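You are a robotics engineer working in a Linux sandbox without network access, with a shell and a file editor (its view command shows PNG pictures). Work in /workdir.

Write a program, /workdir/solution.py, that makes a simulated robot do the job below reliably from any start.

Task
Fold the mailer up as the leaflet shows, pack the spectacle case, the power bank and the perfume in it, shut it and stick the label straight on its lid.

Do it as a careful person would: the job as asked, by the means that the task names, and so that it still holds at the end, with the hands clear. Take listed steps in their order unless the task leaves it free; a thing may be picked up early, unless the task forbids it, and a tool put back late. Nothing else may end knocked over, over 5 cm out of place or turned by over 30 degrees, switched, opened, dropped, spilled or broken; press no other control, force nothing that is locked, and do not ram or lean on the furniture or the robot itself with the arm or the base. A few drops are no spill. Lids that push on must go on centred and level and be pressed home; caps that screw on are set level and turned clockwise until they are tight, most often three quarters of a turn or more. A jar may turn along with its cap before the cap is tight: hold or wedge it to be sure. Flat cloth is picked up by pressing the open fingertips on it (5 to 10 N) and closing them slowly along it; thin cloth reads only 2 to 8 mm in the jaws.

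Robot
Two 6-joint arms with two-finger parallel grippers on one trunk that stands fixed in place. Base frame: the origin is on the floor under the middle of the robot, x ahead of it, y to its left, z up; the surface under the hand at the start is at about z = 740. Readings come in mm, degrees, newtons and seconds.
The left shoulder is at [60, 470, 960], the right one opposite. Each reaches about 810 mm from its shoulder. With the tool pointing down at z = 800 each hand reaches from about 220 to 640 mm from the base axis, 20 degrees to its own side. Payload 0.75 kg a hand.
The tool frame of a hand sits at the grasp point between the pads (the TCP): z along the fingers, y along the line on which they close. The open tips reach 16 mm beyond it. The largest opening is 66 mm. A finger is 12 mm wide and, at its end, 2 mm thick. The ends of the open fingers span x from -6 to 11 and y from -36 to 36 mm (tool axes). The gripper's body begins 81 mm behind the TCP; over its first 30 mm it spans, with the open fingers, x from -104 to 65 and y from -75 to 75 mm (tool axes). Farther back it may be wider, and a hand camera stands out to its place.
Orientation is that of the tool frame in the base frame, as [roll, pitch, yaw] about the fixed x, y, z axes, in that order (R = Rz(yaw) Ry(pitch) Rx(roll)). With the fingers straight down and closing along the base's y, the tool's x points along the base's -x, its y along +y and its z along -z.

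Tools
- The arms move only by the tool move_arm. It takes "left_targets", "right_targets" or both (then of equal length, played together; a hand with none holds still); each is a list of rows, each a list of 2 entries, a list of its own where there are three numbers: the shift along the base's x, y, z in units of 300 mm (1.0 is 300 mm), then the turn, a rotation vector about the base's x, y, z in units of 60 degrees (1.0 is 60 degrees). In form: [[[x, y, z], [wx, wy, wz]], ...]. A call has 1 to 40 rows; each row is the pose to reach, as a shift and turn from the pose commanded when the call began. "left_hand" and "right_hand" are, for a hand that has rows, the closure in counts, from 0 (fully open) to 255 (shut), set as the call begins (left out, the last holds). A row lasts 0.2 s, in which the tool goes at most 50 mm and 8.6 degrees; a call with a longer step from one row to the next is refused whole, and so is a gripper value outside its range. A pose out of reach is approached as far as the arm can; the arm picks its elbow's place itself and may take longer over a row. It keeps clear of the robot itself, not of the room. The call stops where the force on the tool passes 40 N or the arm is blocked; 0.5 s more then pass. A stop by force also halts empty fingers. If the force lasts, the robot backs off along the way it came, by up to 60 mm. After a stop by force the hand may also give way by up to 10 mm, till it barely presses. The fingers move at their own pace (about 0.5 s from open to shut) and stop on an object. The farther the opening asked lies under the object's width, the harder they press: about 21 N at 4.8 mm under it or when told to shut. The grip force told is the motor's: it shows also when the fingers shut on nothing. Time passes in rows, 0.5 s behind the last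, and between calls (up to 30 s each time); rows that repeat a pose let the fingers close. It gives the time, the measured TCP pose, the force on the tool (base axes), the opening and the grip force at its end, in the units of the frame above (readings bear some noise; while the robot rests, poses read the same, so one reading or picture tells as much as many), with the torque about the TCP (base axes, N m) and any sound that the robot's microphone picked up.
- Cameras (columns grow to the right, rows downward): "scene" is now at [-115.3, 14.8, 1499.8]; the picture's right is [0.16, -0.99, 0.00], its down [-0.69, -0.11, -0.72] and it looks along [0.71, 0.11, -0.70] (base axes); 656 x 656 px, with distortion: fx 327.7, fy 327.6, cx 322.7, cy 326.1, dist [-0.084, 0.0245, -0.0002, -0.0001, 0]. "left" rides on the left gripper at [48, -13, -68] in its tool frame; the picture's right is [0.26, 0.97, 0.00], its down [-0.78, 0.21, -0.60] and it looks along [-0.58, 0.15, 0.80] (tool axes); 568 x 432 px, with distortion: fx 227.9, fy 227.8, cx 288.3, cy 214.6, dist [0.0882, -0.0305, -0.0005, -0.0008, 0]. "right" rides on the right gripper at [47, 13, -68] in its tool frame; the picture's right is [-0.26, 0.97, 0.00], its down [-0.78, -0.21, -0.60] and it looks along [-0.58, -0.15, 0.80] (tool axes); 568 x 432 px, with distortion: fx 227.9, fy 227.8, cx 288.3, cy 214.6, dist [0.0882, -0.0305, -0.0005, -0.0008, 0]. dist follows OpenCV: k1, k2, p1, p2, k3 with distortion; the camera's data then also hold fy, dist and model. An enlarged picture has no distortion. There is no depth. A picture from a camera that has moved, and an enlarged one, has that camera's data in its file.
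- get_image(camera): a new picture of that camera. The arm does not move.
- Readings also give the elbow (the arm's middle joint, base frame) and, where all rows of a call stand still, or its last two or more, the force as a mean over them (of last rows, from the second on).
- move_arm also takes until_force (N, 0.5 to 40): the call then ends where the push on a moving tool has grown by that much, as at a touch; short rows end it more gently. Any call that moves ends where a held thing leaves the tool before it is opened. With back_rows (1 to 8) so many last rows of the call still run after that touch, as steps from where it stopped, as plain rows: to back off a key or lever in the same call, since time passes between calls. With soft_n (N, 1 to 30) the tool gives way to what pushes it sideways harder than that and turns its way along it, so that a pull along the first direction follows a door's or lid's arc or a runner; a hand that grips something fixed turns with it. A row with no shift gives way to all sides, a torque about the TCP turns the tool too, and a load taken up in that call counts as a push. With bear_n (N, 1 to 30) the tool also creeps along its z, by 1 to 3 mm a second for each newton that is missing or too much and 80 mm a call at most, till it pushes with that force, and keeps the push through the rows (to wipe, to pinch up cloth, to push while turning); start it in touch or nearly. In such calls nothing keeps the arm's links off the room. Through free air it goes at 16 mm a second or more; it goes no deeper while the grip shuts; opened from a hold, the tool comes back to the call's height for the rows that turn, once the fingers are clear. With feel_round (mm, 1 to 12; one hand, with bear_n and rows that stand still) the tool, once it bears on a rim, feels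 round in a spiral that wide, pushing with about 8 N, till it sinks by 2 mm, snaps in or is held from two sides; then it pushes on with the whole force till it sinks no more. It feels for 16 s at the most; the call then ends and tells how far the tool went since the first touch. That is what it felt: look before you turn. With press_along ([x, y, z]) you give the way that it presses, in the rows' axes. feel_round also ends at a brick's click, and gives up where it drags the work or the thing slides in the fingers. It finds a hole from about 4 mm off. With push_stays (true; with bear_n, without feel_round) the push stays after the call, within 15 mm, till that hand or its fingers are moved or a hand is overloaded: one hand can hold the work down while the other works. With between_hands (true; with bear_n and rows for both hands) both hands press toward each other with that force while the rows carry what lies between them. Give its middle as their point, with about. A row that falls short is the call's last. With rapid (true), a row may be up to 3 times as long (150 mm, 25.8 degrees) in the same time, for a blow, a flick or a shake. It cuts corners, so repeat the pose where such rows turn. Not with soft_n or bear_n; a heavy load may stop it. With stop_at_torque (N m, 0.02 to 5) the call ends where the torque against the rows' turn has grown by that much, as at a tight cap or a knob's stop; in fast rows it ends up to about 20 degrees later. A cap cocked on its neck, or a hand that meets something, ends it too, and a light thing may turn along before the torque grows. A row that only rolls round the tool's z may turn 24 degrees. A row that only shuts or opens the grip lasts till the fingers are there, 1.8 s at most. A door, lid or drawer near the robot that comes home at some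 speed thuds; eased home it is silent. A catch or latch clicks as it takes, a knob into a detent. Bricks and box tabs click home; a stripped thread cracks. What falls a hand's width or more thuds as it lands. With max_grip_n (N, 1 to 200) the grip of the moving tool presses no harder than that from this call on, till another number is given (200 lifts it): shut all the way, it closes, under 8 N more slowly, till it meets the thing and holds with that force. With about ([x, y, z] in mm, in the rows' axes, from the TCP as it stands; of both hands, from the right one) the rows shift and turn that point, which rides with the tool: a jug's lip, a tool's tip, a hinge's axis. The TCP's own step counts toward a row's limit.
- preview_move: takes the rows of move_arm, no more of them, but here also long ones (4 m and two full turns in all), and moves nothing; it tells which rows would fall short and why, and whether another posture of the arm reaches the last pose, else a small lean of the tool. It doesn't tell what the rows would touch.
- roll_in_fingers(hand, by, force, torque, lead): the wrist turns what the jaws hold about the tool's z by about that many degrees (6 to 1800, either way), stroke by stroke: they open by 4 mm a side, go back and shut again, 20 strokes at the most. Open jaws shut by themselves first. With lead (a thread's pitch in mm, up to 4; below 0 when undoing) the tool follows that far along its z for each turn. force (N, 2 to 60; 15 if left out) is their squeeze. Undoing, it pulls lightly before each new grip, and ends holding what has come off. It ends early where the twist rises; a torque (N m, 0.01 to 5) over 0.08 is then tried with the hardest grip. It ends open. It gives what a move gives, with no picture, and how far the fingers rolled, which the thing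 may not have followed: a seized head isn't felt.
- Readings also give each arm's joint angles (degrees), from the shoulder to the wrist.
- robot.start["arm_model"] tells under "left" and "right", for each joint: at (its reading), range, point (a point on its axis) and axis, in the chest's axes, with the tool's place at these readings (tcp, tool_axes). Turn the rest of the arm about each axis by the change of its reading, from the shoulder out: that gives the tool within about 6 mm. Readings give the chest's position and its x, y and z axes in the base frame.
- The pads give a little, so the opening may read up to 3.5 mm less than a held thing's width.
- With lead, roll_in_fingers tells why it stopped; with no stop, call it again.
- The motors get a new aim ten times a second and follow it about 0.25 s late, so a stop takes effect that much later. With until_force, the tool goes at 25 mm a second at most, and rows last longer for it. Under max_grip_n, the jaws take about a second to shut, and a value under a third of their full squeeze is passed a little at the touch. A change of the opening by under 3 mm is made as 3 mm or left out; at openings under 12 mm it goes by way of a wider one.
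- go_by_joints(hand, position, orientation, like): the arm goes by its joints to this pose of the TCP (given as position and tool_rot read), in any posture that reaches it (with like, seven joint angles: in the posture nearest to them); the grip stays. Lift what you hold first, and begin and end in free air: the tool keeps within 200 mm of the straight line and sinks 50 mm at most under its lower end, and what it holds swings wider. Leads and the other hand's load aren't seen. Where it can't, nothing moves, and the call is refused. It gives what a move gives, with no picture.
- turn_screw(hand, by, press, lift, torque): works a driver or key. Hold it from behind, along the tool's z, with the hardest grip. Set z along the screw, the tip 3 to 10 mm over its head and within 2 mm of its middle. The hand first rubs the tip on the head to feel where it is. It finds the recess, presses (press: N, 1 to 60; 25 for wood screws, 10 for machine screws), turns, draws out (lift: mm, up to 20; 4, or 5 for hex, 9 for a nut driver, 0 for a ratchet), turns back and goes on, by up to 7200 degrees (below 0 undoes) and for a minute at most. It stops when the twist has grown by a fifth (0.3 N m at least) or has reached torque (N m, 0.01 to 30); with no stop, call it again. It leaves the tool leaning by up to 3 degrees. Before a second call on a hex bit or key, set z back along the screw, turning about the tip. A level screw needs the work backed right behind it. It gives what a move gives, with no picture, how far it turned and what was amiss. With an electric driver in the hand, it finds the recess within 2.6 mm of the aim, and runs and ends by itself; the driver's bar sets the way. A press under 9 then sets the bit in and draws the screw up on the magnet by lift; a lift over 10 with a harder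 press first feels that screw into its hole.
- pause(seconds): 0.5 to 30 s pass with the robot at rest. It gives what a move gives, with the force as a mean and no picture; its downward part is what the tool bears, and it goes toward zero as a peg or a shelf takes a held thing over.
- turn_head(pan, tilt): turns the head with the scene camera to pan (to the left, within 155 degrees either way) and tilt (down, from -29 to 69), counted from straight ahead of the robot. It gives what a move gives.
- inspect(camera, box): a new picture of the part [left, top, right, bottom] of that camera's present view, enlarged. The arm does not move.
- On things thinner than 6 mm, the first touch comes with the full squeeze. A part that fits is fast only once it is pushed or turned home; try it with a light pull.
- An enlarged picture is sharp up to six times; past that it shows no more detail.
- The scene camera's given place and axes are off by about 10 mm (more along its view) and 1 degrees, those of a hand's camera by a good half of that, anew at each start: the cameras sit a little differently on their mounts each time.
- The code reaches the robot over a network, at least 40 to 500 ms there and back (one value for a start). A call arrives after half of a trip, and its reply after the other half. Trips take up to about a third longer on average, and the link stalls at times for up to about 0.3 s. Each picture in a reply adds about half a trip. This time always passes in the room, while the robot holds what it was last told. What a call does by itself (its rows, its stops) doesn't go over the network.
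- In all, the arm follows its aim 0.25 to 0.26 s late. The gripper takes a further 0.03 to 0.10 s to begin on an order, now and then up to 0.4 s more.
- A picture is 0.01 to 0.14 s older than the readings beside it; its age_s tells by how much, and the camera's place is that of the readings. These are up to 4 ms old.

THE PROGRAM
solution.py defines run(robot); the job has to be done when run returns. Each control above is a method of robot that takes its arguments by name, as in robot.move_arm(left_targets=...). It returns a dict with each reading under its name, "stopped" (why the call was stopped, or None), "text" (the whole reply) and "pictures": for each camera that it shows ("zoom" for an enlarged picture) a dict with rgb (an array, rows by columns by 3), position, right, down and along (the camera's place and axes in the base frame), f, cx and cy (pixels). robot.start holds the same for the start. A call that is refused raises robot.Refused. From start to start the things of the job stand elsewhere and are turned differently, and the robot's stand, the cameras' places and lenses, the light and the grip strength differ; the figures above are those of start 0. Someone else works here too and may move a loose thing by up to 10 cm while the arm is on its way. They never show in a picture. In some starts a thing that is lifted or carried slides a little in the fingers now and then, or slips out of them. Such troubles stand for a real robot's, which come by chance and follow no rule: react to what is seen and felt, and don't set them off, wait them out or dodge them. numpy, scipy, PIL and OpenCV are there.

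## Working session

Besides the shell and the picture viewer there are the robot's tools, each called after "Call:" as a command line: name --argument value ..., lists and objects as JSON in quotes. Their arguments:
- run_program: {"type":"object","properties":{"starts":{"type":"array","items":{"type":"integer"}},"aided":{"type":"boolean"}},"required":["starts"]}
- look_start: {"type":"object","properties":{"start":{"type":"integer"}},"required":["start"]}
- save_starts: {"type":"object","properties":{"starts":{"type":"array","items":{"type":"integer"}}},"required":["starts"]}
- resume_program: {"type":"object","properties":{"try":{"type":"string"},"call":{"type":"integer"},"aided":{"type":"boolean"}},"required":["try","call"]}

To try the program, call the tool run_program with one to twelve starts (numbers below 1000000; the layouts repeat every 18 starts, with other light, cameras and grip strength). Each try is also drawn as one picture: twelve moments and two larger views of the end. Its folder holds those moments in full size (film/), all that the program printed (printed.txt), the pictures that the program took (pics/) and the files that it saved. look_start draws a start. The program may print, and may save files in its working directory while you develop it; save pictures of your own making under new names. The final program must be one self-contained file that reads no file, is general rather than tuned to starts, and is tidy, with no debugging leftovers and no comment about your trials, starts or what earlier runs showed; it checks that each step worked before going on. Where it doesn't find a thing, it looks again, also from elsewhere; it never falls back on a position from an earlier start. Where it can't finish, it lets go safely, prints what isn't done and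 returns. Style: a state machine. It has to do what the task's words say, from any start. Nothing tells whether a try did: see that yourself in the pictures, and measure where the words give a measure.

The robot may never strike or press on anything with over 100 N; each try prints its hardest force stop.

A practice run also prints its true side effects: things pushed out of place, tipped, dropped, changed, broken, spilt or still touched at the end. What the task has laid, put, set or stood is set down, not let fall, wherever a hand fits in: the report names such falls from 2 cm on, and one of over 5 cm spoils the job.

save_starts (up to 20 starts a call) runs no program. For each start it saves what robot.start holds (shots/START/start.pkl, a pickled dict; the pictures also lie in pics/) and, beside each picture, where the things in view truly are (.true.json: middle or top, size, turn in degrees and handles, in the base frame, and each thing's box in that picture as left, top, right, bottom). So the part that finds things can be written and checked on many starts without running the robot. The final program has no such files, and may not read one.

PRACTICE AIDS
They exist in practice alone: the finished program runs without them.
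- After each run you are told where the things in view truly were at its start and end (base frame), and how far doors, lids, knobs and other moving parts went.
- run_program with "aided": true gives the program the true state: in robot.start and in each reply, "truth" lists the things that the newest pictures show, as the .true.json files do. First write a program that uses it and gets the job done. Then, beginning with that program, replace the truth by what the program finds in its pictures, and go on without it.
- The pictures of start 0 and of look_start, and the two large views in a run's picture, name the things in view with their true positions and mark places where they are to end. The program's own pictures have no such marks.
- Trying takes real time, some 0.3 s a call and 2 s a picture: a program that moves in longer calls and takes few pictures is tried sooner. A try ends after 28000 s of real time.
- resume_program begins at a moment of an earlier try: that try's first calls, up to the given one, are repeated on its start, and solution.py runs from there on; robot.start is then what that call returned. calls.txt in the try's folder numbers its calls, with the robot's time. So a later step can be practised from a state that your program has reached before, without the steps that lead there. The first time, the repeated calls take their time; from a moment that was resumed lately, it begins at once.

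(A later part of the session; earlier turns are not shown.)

```bash
cd /workdir/dev && cat fold.py
```

```text
# ---------------------------------------------------------------- folding

def curve(table):
    """The function that joins the points of a table by straight lines."""
    return lambda x: np.interp(x, list(table), list(table.values()))


def arc(start, end, step=8.0):
    return np.linspace(start, end, int(abs(end - start) / step) + 2)


class Crease:
    """A point on a crease, with the way out along the unfolded panel, that panel's inner normal and the crease's length."""

    def __init__(self, origin, out, length, up=UP):
        self.origin, self.out, self.length, self.up = vec(*origin), vec(*out), length, vec(*up)

    def turn(self, angle):
        return rot(np.cross(self.out, self.up) * angle)

    def point(self, angle, radius, behind=0.0):
        """A point of the folded panel, or this far behind its middle plane."""
        return self.origin + self.turn(angle) @ (self.out * radius - self.up * behind)

    def carry(self, angle, point):
        return self.origin + (point - self.origin) @ self.turn(angle).T

    def polar(self, point):
        """The angle and the radius at which a point lies."""
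        out, up = (point - self.origin) @ self.out, (point - self.origin) @ self.up
        return vec(np.degrees(np.arctan2(up, out)), np.hypot(out, up))

    def force(self, angle, radius, inward=0.0):
        """The force that folds the panel on, together with one toward the crease."""
        return self.turn(angle) @ (self.up * self.length * (0.5 + angle / 140) / radius - self.out * inward)

    def fork(self, lean, side=1):
        """Tool axes for an open gripper whose working finger is the outer one; its tip leans toward the crease."""
        return self.turn(-lean) @ axes(-self.up, self.out * side)


def back(y):
    return Crease((59, y, CARD / 2), (1, 0, 0), 190)


def front(y):
    return Crease((-59, y, CARD / 2), (-1, 0, 0), 190)


def flank(x):
    return Crease((x, 98, CARD / 2), (0, 1, 0), 120)


INNER = FINGER * [1, -1, 1]     # the tip of the other finger
PAD = vec(0, 0, 6)


class Folder(Setup):
    """Folds the blank up."""

    def __init__(self, robot):
        super().__init__(robot)
        self.left, self.right = self.hands = [Hand(self, name) for name in HANDS]
        self.holding = dict.fromkeys(HANDS)     # the part of the mailer that each hand has hold of

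    def drag(self, goal):
        """Slides the mailer to a place with a hand on each side flap."""
        rig, start = self.rig, self.box
        R, spot = leaning(-60, 12), vec(40, 140, CARD + 2)

        def both(point, force=0.0, **options):
            rig.move({hand.name: [hand.pose(point, R)] for hand in self.hands},
                     push=dict.fromkeys(HANDS, -force * UP), **options)

        rig.move({hand.name: rig.by_joints(hand.name, hand.pose(spot + vec(0, 30, 90), R)) for hand in self.hands},
                 grip=dict.fromkeys(HANDS, SHUT))
        both(spot + UP * 6)
        both(spot, 6, step=4)
        by = vec(*(goal.origin - start.origin)[:2], goal.angle - start.angle)
        paths = {name: [] for name in HANDS}
        for share in np.linspace(0.25, 1, 4):
            self.box = start.changed(by * [share, min(1, 2 * share), share])
            for hand in self.hands:
                paths[hand.name].append(hand.pose(spot, R))
        rig.move(paths, step=10, push={name: -7 * UP + 5 * unit(paths[name][-1][0] - self.arms[name].aim[0])
                                       for name in HANDS})
        both(spot, 4)
        both(spot + UP * 6, step=6)
        both(spot + vec(0, 50, 100))

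    def clear(self, *hands):
        """Takes hands out of the scene camera's way."""
        self.rig.move({hand.name: self.rig.by_joints(hand.name, pose_at(vec(self.box.origin[0] - 20, SIDE[hand.name] * 300, 900),
                                                                        Rz(SIDE[hand.name] * -90) @ Ry(-20) @ DOWN @ Rz(SIDE[hand.name] * -90)))
                       for hand in hands or self.hands})

    def pry(self, hand, crease, radius, pinch, height, slant=0.0, side=1):
        """Raises a flat panel by pressing a fingertip against its edge, whose normal is turned by slant. Gives the
        height to which the edge came along."""
        normal, finger = Rz(slant) @ crease.out, FINGER * [1, side, 1]

        def stop(t, out=1.0, up=0.0):
            point = crease.point(t, radius) + crease.turn(t) @ normal * out
            return point + UP * (level - CARD / 2 + up), Rz(slant) @ crease.fork(15 - 0.2 * t, side)

        def outside():
            point = hand.where(finger) + UP * (CARD / 2 - level)
            t = crease.polar(point)[0]
            return (point - crease.point(t, radius)) @ crease.turn(t) @ normal

        level, log = 0.5, []
        hand.travel(stop(0, 7, 70), stop(0, 7, 8), offset=finger, grip=OPEN)
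        hand.settle(finger)
        hand.go(stop(0, 7), offset=finger, push=-4 * UP, step=4)
        level, edge = hand.where(finger)[2], outside()
        log.append((level, edge))
        for force in (4, 7, 10, 13):
            hand.go(stop(0, 0), offset=finger, push=-force * normal - (3 + force / 6) * UP, step=3, braced=0.75)
            edge, before = outside(), edge
            log.append((hand.where(finger)[2], edge))
            if force > 4 and edge < 3.5 and before - edge < 0.8:
                break
        level, reached = min(level, hand.where(finger)[2]), 0.0
        for lift in (0, 2, 5, 10, *range(15, height + 30, 6)):
            t = np.degrees(np.arcsin(min(lift, reached + 10) / radius))
            lifting = (crease.force(t, radius) + UP * (1.5 + 0.5 * max(0, lift - reached - 10))) * min(1, lift / 6)
            hand.go(stop(t, edge), offset=finger, step=9, braced=0.85, push=lifting - crease.turn(t) @ normal * pinch)
            log.append((hand.where(finger)[2], outside()))
            if outside() < edge - 10:
                break
            reached = hand.where(finger)[2] - level
            if reached > height:
                break
        say('   pry', ' '.join(f'{z:.1f}/{o:.1f}' for z, o in log))
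        self.mark('pried', hand, finger)
        hand.go(stop(t, 3), stop(t * 0.6, 14), offset=finger, step=12, braced=0.7)
        return reached

    def sweep(self, hand, crease, end, radius, tool, side=1, inward=4.0, run_up=12.0):
        """Slips a fingertip under a panel that has been pried up, and folds the panel on. The fingertip's radius and
        the tool's axes go by the angle."""
        finger, level = FINGER * [1, side, 1], 0.0

        def stop(t, out=0.0, up=0.0):
            point = crease.point(t, radius(t) + out, min(3, t / 5))
            return (*point[:2], max(point[2], level) + up), tool(t)

        hand.travel(stop(0, run_up, 20), stop(0, run_up, 6), offset=finger, grip=OPEN)
        hand.go(stop(0, run_up, -1), offset=finger, push=-4 * UP, step=4)
        level = hand.where(finger)[2] + 2.4
        hand.go(stop(0, run_up), offset=finger)
        hand.settle(finger)
        say('   level', level - 2.4, hand.where(finger))
        level += 0.8
        hand.go(stop(0), offset=finger, step=8, push=UP)
        self.mark('under', hand, finger)
        hand.go(*map(stop, arc(0, end)), offset=finger, step=radius(end) / 7, rest=1, braced=0.7,
                push=[crease.force(t, radius(t), np.interp(t, (25, 50), (inward, 0))) for t in arc(0, end)])
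        self.mark('swept', hand, finger)
        return stop

    # The back wall

    def lift_lid(self):
        self.right.hold(100, 55, leaning(-70, 40, 165), force=20)
        self.pry(self.left, Crease((122, 110, CARD / 2), (1, 0, 0), 173), 100.6, 10, 60, 20, side=-1)
        self.right.let_go(40)
        self.mark('lid', self.left, INNER)

    def raise_back_wall(self):
        hand, crease = self.left, back(102)
        turn, pitch, lean = curve({15: 20, 50: 0}), curve({35: 40, 110: 10}), curve({5: 8, 45: 37})
        self.right.hold(-30, -5, leaning(-82, 40, 165), force=16)
        stop = self.sweep(hand, crease, 120, curve({0: 146, 32: 133, 75: 103}),
                          lambda t: Rz(turn(t)) @ Ry(pitch(t)) @ leaning(-90, lean(t), 180), -1, 0, 24)
        hand.go(*map(stop, arc(120, 40, 14)[1:]), offset=INNER, step=30, braced=0.7)
        self.rig.shift(hand.name, self.box.way(15, 70, 5))
        self.right.let_go()

    # The front wall

    def wall_grip(self):
        """The stop at which a hand pinches the upright front wall."""
        return front(43).point(90, 22), leaning(-90, 24, 180)

    def hold_base(self):
        if self.holding["right"] != "base":
            self.right.hold(40, 50, leaning(-96, 31, -135), force=20)
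            self.holding["right"] = "base"

    def lift_front_wall(self):
        self.hold_base()
        self.pry(self.left, front(-25), 62.5, 12, 30, side=-1)

    def raise_front_wall(self):
        hand, crease = self.left, front(22)
        R = crease.turn(-20) @ leaning(-90, 15)
        self.hold_base()
        stop = self.sweep(hand, crease, 140, curve({0: 57, 30: 52, 64: 48, 140: 48, 170: 52}), lambda t: R, -1)
        for t, force in ((152, 12), (160, 17), (163, 20), (165, 23), (166, 26)):
            hand.go(stop(t), offset=INNER, step=5, push=-force * UP, rest=1)
            self.mark('pressed', hand, INNER)
            if np.linalg.norm(hand.arm.force) > 31:
                break
        hand.go(*map(stop, arc(160, 75, 16)), offset=INNER, step=14, braced=0.7)
        hand.rise(130)
        self.right.let_go(130)
        self.holding["right"] = None

    def take_front_wall(self, hand):
        """Pinches the front wall and presses it down; if the other hand had it, that one lets go."""
        if self.holding[hand.name] == "front":
            return
        point, R = self.wall_grip()
        hand.travel((point - R[:, 2] * 70, R), (point, R), grip=30)
        hand.settle()
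        self.rig.grip(hand.name, SHUT)
        hand.go((point, R), push=-14 * UP)
        for other in self.hands:
            if self.holding[other.name] == "front":
                self.leave_front_wall(other)
        self.holding[hand.name] = "front"

    def leave_front_wall(self, hand):
        point, R = self.wall_grip()
        hand.go((point, R))
        hand.go((point, R), grip=24, rest=1)
        hand.go((point + vec(0, 10, 60), R), (point + vec(0, 40, 130), R))
        self.holding[hand.name] = None

    # The ears

    def fold_front_ear(self, hand):
        """Leads the ear round with the inner finger and squeezes it against the wall."""
        crease, R = Crease((-59, 95, 30), (0, 1, 0), 57, up=(1, 0, 0)), leaning(-90, 24)
        start = crease.point(-65, 42)
        hand.travel((start + UP * 70, R), (start, R), offset=FINGER, grip=OPEN)
        hand.go(*[(crease.point(t, 37), R) for t in arc(-60, 140, 16)], offset=FINGER, step=12)
        self.mark('led', hand, FINGER)
        hand.go(((-55, 64, 30), R), grip=15, rest=2, step=8)
        self.mark('squeezed', hand)
        hand.go(*[(crease.point(t, 37), R) for t in arc(140, 60, 20)], (crease.point(60, 37) + UP * 70, R), offset=FINGER,
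                grip=OPEN, step=16)
        hand.go(((-20, 180, 120), R))

    def fold_back_ear(self, hand, rest):
        """Sweeps the ear up and over with the outer finger, following the wall as it gives."""
        wall, radius = curve({0: rest, 40: rest + 5, 90: rest, 170: rest - 8}), curve({0: 47, 40: 42, 90: 36, 170: 38})

        def crease(t):
            return Crease(back(95).point(wall(t), 26), (0, 1, 0), 57, up=back(0).turn(wall(t)) @ UP)

        def stop(t, by=(0, 0, 0)):
            return crease(t).point(t, radius(t), 4) + by, Ry(-14) @ flank(0).fork(curve({0: 22, 90: 10, 170: 18})(t))

        hand.travel(stop(0, (0, 20, 80)), stop(0, (0, 20, -2)), offset=FINGER, grip=OPEN)
        hand.go(stop(0, (0, 0, -2)), offset=FINGER, step=10)
        self.mark('under', hand, FINGER)
        hand.go(*map(stop, arc(0, 162, 12)), offset=FINGER, step=9, rest=1, push=[crease(t).force(t, 40) for t in arc(0, 162, 12)])
        self.mark('over', hand, FINGER)
        hand.go(*map(stop, arc(162, 70, 20)), stop(70, (0, 10, 70)), offset=FINGER, step=16)
        hand.go(stop(70, (-20, 100, 70)), offset=FINGER)

    # The side walls

    def carry(self, hand, stop, goal, force=14.0):
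        """Slides the mailer to a place by the hand that pinches it."""
        hand.go(stop, push=-2 * UP)
        self.box = goal
        hand.go(stop, step=18, turn=5, push=-2 * UP)
        hand.go(stop, push=-force * UP)

    def raise_side(self, hand, holder, held, tilted, pitch):
        """While the holder tilts the mailer, gets the outer finger under the side flap; then curls the flap up and over."""
        def stop(y, z, lean=34):
            return (-10, y, z), Ry(-np.interp(y, (120, 200), (pitch, 0))) @ flank(0).fork(lean)

        holder.go(tilted, step=12)
        hand.travel(stop(243, 70, 28), stop(240, 4), offset=FINGER, grip=OPEN)
        hand.settle(FINGER)
        hand.go(stop(222, 4), stop(214, 11), offset=FINGER, step=7)
        self.mark('under', hand, FINGER)
        holder.go(held, step=10, turn=4)
        holder.go(held, push=-14 * UP)
        self.mark('down', hand, FINGER)
        way = [(200, 36), (182, 64), (152, 90), (118, 102), (85, 99), (66, 86), (58, 66)]
        push = [(0, -1.5, 1), (0, -1.5, 1), (0, -1.5, 0), (0, -2, 0), (0, -2, -1), (0, -1.5, -2), (0, 0, -3)]
        hand.go(*[stop(*point) for point in way], offset=FINGER, step=11, push=push, braced=0.7)
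        self.mark('curled', hand, FINGER)
        hand.go(*[stop(*point) for point in way[-2:1:-1]], stop(165, 150), offset=FINGER, step=22, braced=0.7)

    def ear_grip(self, wall):
        return back(95).point(wall, 10, -36), Ry(-np.interp(wall, (30, 86), (-18, 27))) @ flank(0).fork(0, -1)

    def take_back_ear(self, hand, rest):
        point, R = self.ear_grip(rest)
        hand.travel((point - R[:, 2] * 90, R), (point, R), offset=PAD, grip=30)
        hand.settle(PAD)
        self.rig.grip(hand.name, SHUT)
        self.mark('pinched', hand, PAD)

    def draw_back_wall(self, hand, start, end):
        """Draws the back wall up by its ear; once it is upright, the fingertips press on the base."""
        forward, down = curve({0: 1, 15: 2, 50: 0}), curve({35: 3, 55: 8, 80: 9, 86: 18})
        hand.go(*map(self.ear_grip, arc(start, end)), offset=PAD, step=6,
                push=[(-forward(t - start), 0, -down(t)) for t in arc(start, end)])
        self.mark('drawn', hand, PAD)

    def leave_back_ear(self, hand):
        point, R = self.ear_grip(86)
        hand.go((point + UP * 3, R), offset=PAD)
        hand.go((point + UP * 3, R), offset=PAD, grip=24, rest=1)
        hand.go((point - R[:, 2] * 70, R), (point - R[:, 2] * 90 + vec(0, 50, 30), R), offset=PAD)

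    def roll_grip(self, lean=0, pitch=22):
        return (-8, 94.5, 25), Ry(-pitch) @ flank(0).fork(lean)

    def roll_side(self, hand, raise_wall):
        """Rolls the inner wall over with the far finger while the near one backs the outer wall, and squeezes."""
        def stop(y, z, lean):
            return (-10, y, z), Ry(-22) @ flank(0).fork(lean)

        hand.travel(stop(172, 150, 36), stop(170, 92, 36), offset=INNER, grip=OPEN)
        hand.go(stop(135, 97, 38), stop(112, 101, 40), offset=INNER, step=11, push=(0, -1.5, 0), braced=0.7)
        self.mark('r112', hand, INNER)
        raise_wall()
        for point, push in zip([stop(80, 97, 42), stop(62, 84, 42)], [(0, -2, -1), (0, -1.5, -2)]):
            hand.go(point, offset=INNER, step=11, push=push, braced=0.7)
            self.mark('r60', hand, INNER)
        for near, far in (((100, 43), (54, 64)), ((100, 35), (58, 45)), ((100, 28), (69, 30)), ((100, 22), (82, 21))):
            across = vec(*near) - far
            hand.go(stop(*(vec(*near) + far) / 2, np.degrees(np.arctan2(-across[1], across[0]))),
                    grip=np.linalg.norm(across), step=10, push=-3 * UP, braced=0.7)
            self.mark('roll', hand)
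        hand.go(self.roll_grip(), grip=SHUT, rest=3)
        self.mark('squeezed', hand)

    def take_roll(self, hand):
        if self.holding[hand.name] != "roll":
            point, R = self.roll_grip()
            hand.travel((point - R[:, 2] * 80 + vec(0, 50, 10), R), (point - R[:, 2] * 65, R), (point, R), grip=36)
            hand.settle()
            self.rig.grip(hand.name, SHUT)
            hand.go((point, R), push=-8 * UP)
            self.holding[hand.name] = "roll"

    def leave_roll(self, hand):
        point, R = self.roll_grip()
        hand.go((point, R))
        hand.go((point, R), grip=30, rest=1)
        hand.go((point - R[:, 2] * 65, R), (point - R[:, 2] * 80 + vec(0, 50, 10), R))
        self.holding[hand.name] = None

    def latch(self, hand, heard):
        """Rocks the pinched roll: leaning out lifts the tabs over the base, leaning in sinks them into their slots."""
        for lean in (8, 0, -9, 11, 0, -12):
            hand.go(self.roll_grip(lean), rest=2, turn=3)
            self.mark(f'lean{lean}', hand)
            if self.rig.clicks >= heard + 2:
                hand.go(self.roll_grip(), turn=3, push=-8 * UP)
                self.holding[hand.name] = "roll"
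                return
        raise Trouble(f"the {hand.name} wall's tabs do not click")
```

```bash
cd /workdir/dev && cat see.py model.py goods.py
```

```text
# ---------------------------------------------------------------- pictures

class View:
    """A picture with the place of its camera as told and as believed."""

    def __init__(self, picture):
        self.rgb = picture["rgb"]
        self.focal = vec(picture["f"], picture.get("fy", picture["f"]))
        self.centre = vec(picture["cx"], picture["cy"])
        self.dist = np.array(picture.get("dist", np.zeros(5)), float)
        self.told = np.array(picture["position"], float), np.column_stack([picture[k] for k in ("right", "down", "along")])
        self.pose, self.hand = self.told, None
        smooth = cv2.GaussianBlur(self.rgb.astype(np.float32), (0, 0), 0.8)
        self.smooth, self.light = smooth, smooth.mean(-1)
        self.brown = (smooth[..., 0] - smooth[..., 2]) / (smooth[..., 0] + smooth[..., 2] + 40)

    def project(self, points, pose=None):
        """The pixels of points; those far off the camera's axis come out far off the picture."""
        p, R = pose or self.pose
        local = (np.asarray(points, float) - p) @ R
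        depth = np.maximum(local[..., 2], 0.05 * np.linalg.norm(local, axis=-1))
        x, y = local[..., 0] / depth, local[..., 1] / depth
        r2, d = np.minimum(x * x + y * y, 3.2), self.dist
        k = 1 + d[0] * r2 + d[1] * r2 * r2
        bent = np.stack([x * k + 2 * d[2] * x * y + d[3] * (r2 + 2 * x * x),
                         y * k + d[2] * (r2 + 2 * y * y) + 2 * d[3] * x * y], -1)
        return self.centre + self.focal * bent

    def on_level(self, pixels, z):
        """Where the rays of pixels meet a height."""
        K = np.array([[self.focal[0], 0, self.centre[0]], [0, self.focal[1], self.centre[1]], [0, 0, 1]])
        flat = cv2.undistortPoints(np.asarray(pixels, float).reshape(-1, 1, 2), K, self.dist)[:, 0]
        rays = np.column_stack([flat, np.ones(len(flat))]) @ self.pose[1].T
        return self.pose[0] + rays * ((z - self.pose[0][2]) / rays[:, 2:])

    def sample(self, image, points):
        """The values of an image at the pixels of points, NaN outside it."""
        u = self.project(points)
        if image.ndim == 3:
            return np.stack([read(image[..., k], u) for k in range(3)], -1)
        return read(image, u)


def read(image, pixels):
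    return map_coordinates(image, [pixels[..., 1], pixels[..., 0]], output=np.float32, order=1, cval=np.nan)


def moved(pose, by):
    """A pose shifted and turned along the base's axes."""
    return pose[0] + by[:3], rot(by[3:]) @ pose[1]


def level_grid(low, high, z, step):
    """Points on a level: rows go along x, columns along y."""
    x, y = np.meshgrid(np.arange(low[0], high[0], step), np.arange(low[1], high[1], step), indexing="ij")
    return np.stack([x, y, np.full(x.shape, float(z))], -1)


def as_edges(points, along, outward):
    """Edges as three sets of points: on the edges, a little along them and a little outside."""
    return np.array([points, np.add(points, 0.5 * np.array(along)), np.add(points, 0.5 * np.array(outward))])


def across(pixels):
    """The way outward across edges, from the pixels of their three sets of points."""
    n = (pixels[1] - pixels[0])[:, ::-1] * [-1, 1]
    n /= np.linalg.norm(n, axis=1, keepdims=True) + 1e-9
    return n * np.sign(((pixels[2] - pixels[0]) * n).sum(1, keepdims=True) + 1e-12)


def steps_across(image, u, n, reach, usable=None):
    """Seeks, across each edge, the steepest drop of an image. Gives its pixels and its height."""
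    steps = np.arange(-reach - 6, reach + 6.01, 0.5)
    line = u[:, None] + n[:, None] * steps[None, :, None]
    values = read(image, line)
    drop = np.nan_to_num(values[:, 10:-14] - values[:, 14:-10])
    if usable is not None:
        usable = read(usable.astype(np.float32), line) > 0.5
        drop *= usable[:, 24:] & usable[:, :-24]
    steps, rows = steps[12:-12], np.arange(len(u))
    k = np.argmax(drop * (1 - 0.3 * np.abs(steps) / reach), 1)
    before, best, after = (drop[rows, np.clip(k + i, 0, len(steps) - 1)] for i in (-1, 0, 1))
    fine = steps[k] + 0.25 * np.clip((before - after) / (before + after - 2 * best - 1e-9), -1, 1)
    return u + n * fine[:, None], best


def card_steps(view, u, n, reach):
    """Seeks the steps from brown card to a pale ground. Gives their pixels and which were found."""
    found, height = steps_across(view.brown, u, n, reach, view.light > 48)
    return found, height > 0.035


def fit_outline(view, pixels_for, spread, reaches, seek=card_steps):
    """Finds the values at which edges lie on those of a picture; pixels_for turns values into the edges' pixels.

    Gives the values, their information matrix and which edge points agree."""
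    values = np.zeros(len(spread))
    for reach in reaches:
        pixels = pixels_for(values)
        n = across(pixels)
        found, ok = seek(view, pixels[0], n, reach)

        def misses(v):
            return np.r_[((pixels_for(v)[0] - found) * n).sum(1) * ok, 0.5 * v / spread]

        fit = least_squares(misses, values, loss="soft_l1" if reach > 10 else "cauchy", f_scale=max(0.5, reach / 6),
                            max_nfev=12)
        values = fit.x
    return values, fit.jac.T @ fit.jac / 0.25, ok & (np.abs(fit.fun[:-len(spread)]) < 0.4 * reaches[-1])


def fit_place(view, place, edges, reaches, seek=card_steps, spread=vec(20, 20, 8)):
    """Shifts and turns a place till edges that go with it lie on those of a picture. Gives it and the share that agrees."""
    by, _, agree = fit_outline(view, lambda v: view.project(place.changed(v).at(edges)), spread, reaches, seek)
    return place.changed(by), agree.mean()


# ---------------------------------------------------------------- the flat blank

CARD = 2.8
BLANK = [[(-121.5, 12), (-121.5, 94), (-119.6, 96), (-118, 124), (-104, 148), (-66.5, 148), (-62.3, 144)],
         [(-60.3, 150), (-60.3, 160)], [(-56, 162), (-53, 226), (-44, 226)], [(-18, 226), (18, 226)],
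         [(44, 226), (53, 226), (56, 162)], [(62.3, 144), (66.5, 148), (104, 148), (118, 124), (119.6, 98)],
         [(128, 99), (130.5, 104), (137, 112.7), (147, 122.4), (161, 132), (174.5, 140), (211.5, 140), (231, 87.5)],
         [(240, 82), (274, 82), (281, 80.5), (288, 76), (293, 69), (295, 61), (295, 0)]]
SLOTS = [line for x in (-43.5, 18.5) for line in ([(x, 88.3), (x + 25, 88.3)], [(x + 25, 93), (x, 93)])]


def edges_of(lines, z, step=6.0):
    """Points along lines and their mirror images, with the way along and the way out (to the left of a line)."""
    points, along, outward = [], [], []
    for line in lines:
        for a, b in zip(np.array(line, float), np.array(line[1:], float)):
            count, d = max(1, int(np.linalg.norm(b - a) / step)), unit(b - a)
            for t in (np.arange(count) + 0.5) / count:
                for s in (1, -1):
                    points.append([*((a + t * (b - a)) * [1, s]), z])
                    along.append([d[0], s * d[1], 0])
                    outward.append([-d[1], s * d[0], 0])
    return as_edges(points, along, outward)


class Place:
    """Where a thing stands on the table: its origin and its turn."""

    def __init__(self, x, y, angle, z=TABLE):
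        self.origin, self.angle, self.R = vec(x, y, z), angle, Rz(angle)

    def at(self, *local):
        return self.origin + self.way(*local)

    def way(self, *local):
        return np.asarray(local if len(local) == 3 else local[0], float) @ self.R.T

    def local(self, points):
        return (points - self.origin) @ self.R

    def changed(self, by):
        """This place shifted along x and y, turned and, with a fourth value, raised."""
        return Place(self.origin[0] + by[0], self.origin[1] + by[1], self.angle + by[2], self.origin[2] + sum(by[3:]))

    def camera_seeing(self, other, pose):
        """The camera pose from which this place looks as the other does from the given pose."""
        return self.at(other.local(pose[0])), self.R @ other.R.T @ pose[1]


def find_blank(view):
    """The rough place of the flat blank in a wide picture and how well its shape agrees (up to 1)."""
    step, half = 6.0, 52
    grid = level_grid((-150, -700), (1050, 800), TABLE, step)
    brown, light = view.sample(view.brown, grid), view.sample(view.light, grid)
    seen = np.nan_to_num(light) > 80
    pale = np.percentile(brown[seen], 25)
    card = np.where(seen, np.where((brown > pale + 0.09) & (brown < pale + 0.3), 1, -1), 0).astype(np.float32)
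    side = np.array([point for line in BLANK for point in line])
    shape = np.vstack([side, side[::-1] * [1, -1]])
    best = 0.0, None
    for angle in range(-180, 180, 3):
        mask = np.zeros((2 * half + 1,) * 2, np.uint8)
        cv2.fillPoly(mask, [np.round((shape @ Rz(angle)[:2, :2].T)[:, ::-1] / step + half).astype(np.int32)], 1)
        pattern = 2.0 * mask - cv2.dilate(mask, np.ones((9, 9), np.uint8))
        score = cv2.matchTemplate(card, pattern.astype(np.float32), cv2.TM_CCORR) / np.abs(pattern).sum()
        row, column = np.unravel_index(np.argmax(score), score.shape)
        if score[row, column] > best[0]:
            best = score[row, column], Place(*grid[row + half, column + half, :2], angle)
    return best[1], best[0]


# ---------------------------------------------------------------- calibration

FLAT_EDGES = edges_of(BLANK + SLOTS, CARD)
ARM_SPREAD = vec(3, 3, 3, 3, 3, 3, 6, 6, 6, 0.6, 0.6, 6, 6, 6, 0.6, 0.6, 0.6)
POSE_SPREAD = vec(15, 15, 15, 4, 4, 4)
POSE_FLOOR = vec(0.6, 0.6, 0.6, 0.15, 0.15, 0.15)


def hand_camera(arm, q, mount, errors=None):
    """The true pose of a hand's camera, from the joint readings and its told place on the tool."""
    e = arm.errors if errors is None else errors
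    p, R = arm.pose(q, e)
    return p + R @ (mount[0] + e[11:14]), R @ rot(e[14:17]) @ mount[1]


class Sighting:
    """The pose of a hand's camera as measured against the flat blank."""

    def __init__(self, view, blank, reaches):
        edges = blank.at(FLAT_EDGES)
        by, information, agree = fit_outline(view, lambda v: view.project(edges, moved(view.pose, v)), POSE_SPREAD, reaches)
        self.view, self.blank, self.pose, self.count = view, blank, moved(view.pose, by), agree.sum()
        self.weights = np.linalg.cholesky(np.linalg.inv(np.linalg.inv(information) + np.diag(POSE_FLOOR ** 2))).T

    def miss(self, arm, errors, blank):
        p, R = self.blank.camera_seeing(blank, hand_camera(arm, self.view.q, self.view.mount, errors))
        return self.weights @ np.r_[p - self.pose[0], np.degrees(cv2.Rodrigues(R @ self.pose[1].T)[0][:, 0])]


def adjust_arms(arms, sightings, blank, rough):
    """Sets the arms' errors so that all sightings agree. Gives the blank's place and each sighting's miss."""
    def parts(v):
        return {"left": v[:17], "right": v[17:34]}, rough.changed(v[34:])

    def misses(v):
        errors, place = parts(v)
        return np.concatenate([s.miss(arms[s.view.hand], errors[s.view.hand], place) for s in sightings]
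                              + [v / np.r_[ARM_SPREAD, ARM_SPREAD, 15, 15, 2]])

    start = np.r_[arms["left"].errors, arms["right"].errors, (blank.origin - rough.origin)[:2], blank.angle - rough.angle]
    fit = least_squares(misses, start, loss="soft_l1", f_scale=2.0, max_nfev=10)
    errors, place = parts(fit.x)
    for hand in HANDS:
        arms[hand].errors = errors[hand]
    return place, np.sqrt((fit.fun[:-37].reshape(-1, 6) ** 2).mean(1))


# ---------------------------------------------------------------- the mailer's panels

# Each panel of the left half: its parent, the flat way from its crease outward, the crease's distance that way, and its
# flat outline. Panels whose outline begins on the middle line span both halves.
PANELS = {
    "base": (None, (0, 0), 0, [(-59, 0), (-59, 98), (59, 98), (59, 0)]),
    "front": ("base", (-1, 0), 59, [(-121.5, 0), (-121.5, 95), (-59, 95), (-59, 0)]),
    "back": ("base", (1, 0), 59, [(59, 0), (59, 95), (122, 95), (122, 0)]),
    "lid": ("back", (1, 0), 122, [(122, 0), (122, 86.5), (238.5, 86.5), (238.5, 0)]),
    "tuck": ("lid", (1, 0), 238.5, [(238.5, 0), (238.5, 82), (274, 82), (288, 76), (295, 61), (295, 0)]),
    "front ear": ("front", (0, 1), 95, [(-119.6, 95), (-118, 124), (-104, 148), (-66.5, 148), (-62.3, 144), (-62.3, 95)]),
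    "back ear": ("back", (0, 1), 95, [(62.3, 95), (62.3, 144), (66.5, 148), (104, 148), (118, 124), (119.6, 95)]),
    "outer": ("base", (0, 1), 98, [(-60.3, 98), (-60.3, 161), (60.3, 161), (60.3, 98)]),
    "top": ("outer", (0, 1), 161, [(-56, 161), (-56, 168), (56, 168), (56, 161)]),
    "inner": ("top", (0, 1), 168, [(-56, 168), (-53, 226), (53, 226), (56, 168)]),
    "wing": ("lid", (0, 1), 86.5, [(126, 86.5), (128, 99), (137, 112.7), (161, 132), (174.5, 140), (211.5, 140), (231, 87.5)]),
}
MIRROR = {"left": vec(1, 1, 1), "right": vec(1, -1, 1)}


def folded(panel, angles, points):
    """Where flat points (x, y, z) of a panel of the left half lie with the creases at these angles."""
    points = np.asarray(points, float)
    while panel != "base":
        parent, (x, y), distance, _ = PANELS[panel]
        crease = vec(x * distance, y * distance, CARD / 2)
        points = crease + (points - crease) @ rot(vec(y, -x, 0) * angles.get(panel, 0.0)).T
        panel = parent
    return points


# ---------------------------------------------------------------- finding the goods

PLATFORM = vec(182, 836)        # how far ahead and how high the platform under the arms reaches
CORNERS = np.array(list(product((-0.5, 0.5), (-0.5, 0.5), (0, 1))))


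def filled(view, *outlines):
    """The mask of the pixels that convex bodies cover."""
    mask = np.zeros(view.light.shape, np.uint8)
    for points in outlines:
        cv2.fillConvexPoly(mask, cv2.convexHull(np.round(view.project(points)).astype(np.int32)), 1)
    return mask > 0


def open_view(view):
    """The mask of the pixels that neither the platform nor the camera's own fingers can hide."""
    rows, columns = np.indices(view.light.shape)[:, ::4, ::4]
    pixels = np.stack([columns, rows], -1)
    rays = view.on_level(pixels, view.pose[0][2] - 1) - view.pose[0]
    free = view.pose[0][0] + rays[:, 0] * max(0.0, view.pose[0][2] - PLATFORM[1]) > PLATFORM[0] + 12
    if view.hand:
        local = rays @ view.pose[1] @ view.mount[1].T
        x, y = (view.mount[0] + local * ((TIP[2] - view.mount[0][2]) / np.maximum(local[:, 2:], 1e-3)))[:, :2].T
        free &= (x > 12) | (np.abs(y) < view.gap / 2 - 4)
    return cv2.resize(free.reshape(rows.shape).astype(np.uint8), view.light.shape[::-1], interpolation=cv2.INTER_NEAREST) > 0


def balanced(view):
    """The picture's colours as shares of the table's."""
    pale = view.smooth[::4, ::4].reshape(-1, 3)
    light = pale.min(1)
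    low, high = np.percentile(light, (80, 95))
    return view.smooth / np.median(pale[(light >= low) & (light <= high)], 0)


def coloured(view, colour):
    """The mask of the pixels that are red, green or black."""
    r, g, b = np.moveaxis(balanced(view), -1, 0)
    tests = {"red": (r > 1.45 * g + 0.02) & (b > 0.72 * g), "green": (g > 1.35 * r + 0.02) & (g > 1.08 * b),
             "black": (np.maximum(r, g) < 0.42) & (r < 1.12 * b + 0.02) & (g < 1.3 * r + 0.02)}
    mask = cv2.morphologyEx(tests[colour].astype(np.uint8), cv2.MORPH_OPEN, np.ones((2, 2), np.uint8))
    return cv2.morphologyEx(mask, cv2.MORPH_CLOSE, np.ones((7, 7), np.uint8)) > 0


def find_block(view, colour, sizes, likely):
    """The block of this colour and of one of these sizes that stands where likely holds: how well it agrees (up to 1),
    its rough place and its size."""
    free = open_view(view)
    count, blobs, stats, _ = cv2.connectedComponentsWithStats((coloured(view, colour) & free).astype(np.uint8))
    best = 0.0, None, None
    for index in sorted(range(1, count), key=lambda k: -stats[k, cv2.CC_STAT_AREA])[:8]:
        blob = np.zeros(blobs.shape, np.uint8)
        cv2.fillConvexPoly(blob, cv2.convexHull(cv2.findNonZero((blobs == index).astype(np.uint8))), 1)
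        middle, blob = np.argwhere(blob).mean(0)[::-1], blob > 0
        for size in sizes:
            x, y, _ = view.on_level(middle, TABLE + size[2] / 2)[0]
            for angle in range(0, 180, 6) if likely(x, y) else ():
                place = Place(x, y, angle)
                shape = filled(view, place.at(CORNERS * size)) & free
                score = (shape & blob).sum() / (shape | blob).sum() * (1 if size is sizes[0] else 0.93)
                if score > best[0]:
                    best = score, place, size
    return best


def block_edges(view, place, size, rounded=1.5):
    """The edges of a block that bound it in a picture."""
    eye, half = place.local(view.pose[0]) - UP * size[2] / 2, size / 2
    edges = []
    for along, (a, b) in product(range(3), product((-1, 1), repeat=2)):
        way, first, second = np.eye(3)[along], a * np.eye(3)[along - 1], b * np.eye(3)[along - 2]
        if (eye @ first > half @ np.abs(first)) != (eye @ second > half @ np.abs(second)):
            edges += [((first + second) * (half - rounded) + way * t + UP * half[2], way, first + second)
                      for t in np.arange(9 - half[along], half[along] - 8, 3)]
    return as_edges(*zip(*edges))


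def fit_block(view, place, size, reaches):
    """The exact place of a dark or strongly coloured block on the pale table, and the share of its outline that agrees."""
    depth, free = -np.sqrt(np.minimum(balanced(view).min(-1), 1.0)).astype(np.float32), open_view(view)

    def seek(_, u, n, reach):
        found, height = steps_across(depth, u, n, reach, free)
        return found, height > 0.05

    edges = block_edges(view, place, size)
    seen = read(free.astype(np.float32), view.project(place.at(edges[0]))) > 0.5
    return fit_place(view, place, edges[:, seen], reaches, seek) if seen.sum() > 10 else (place, 0.0)
```

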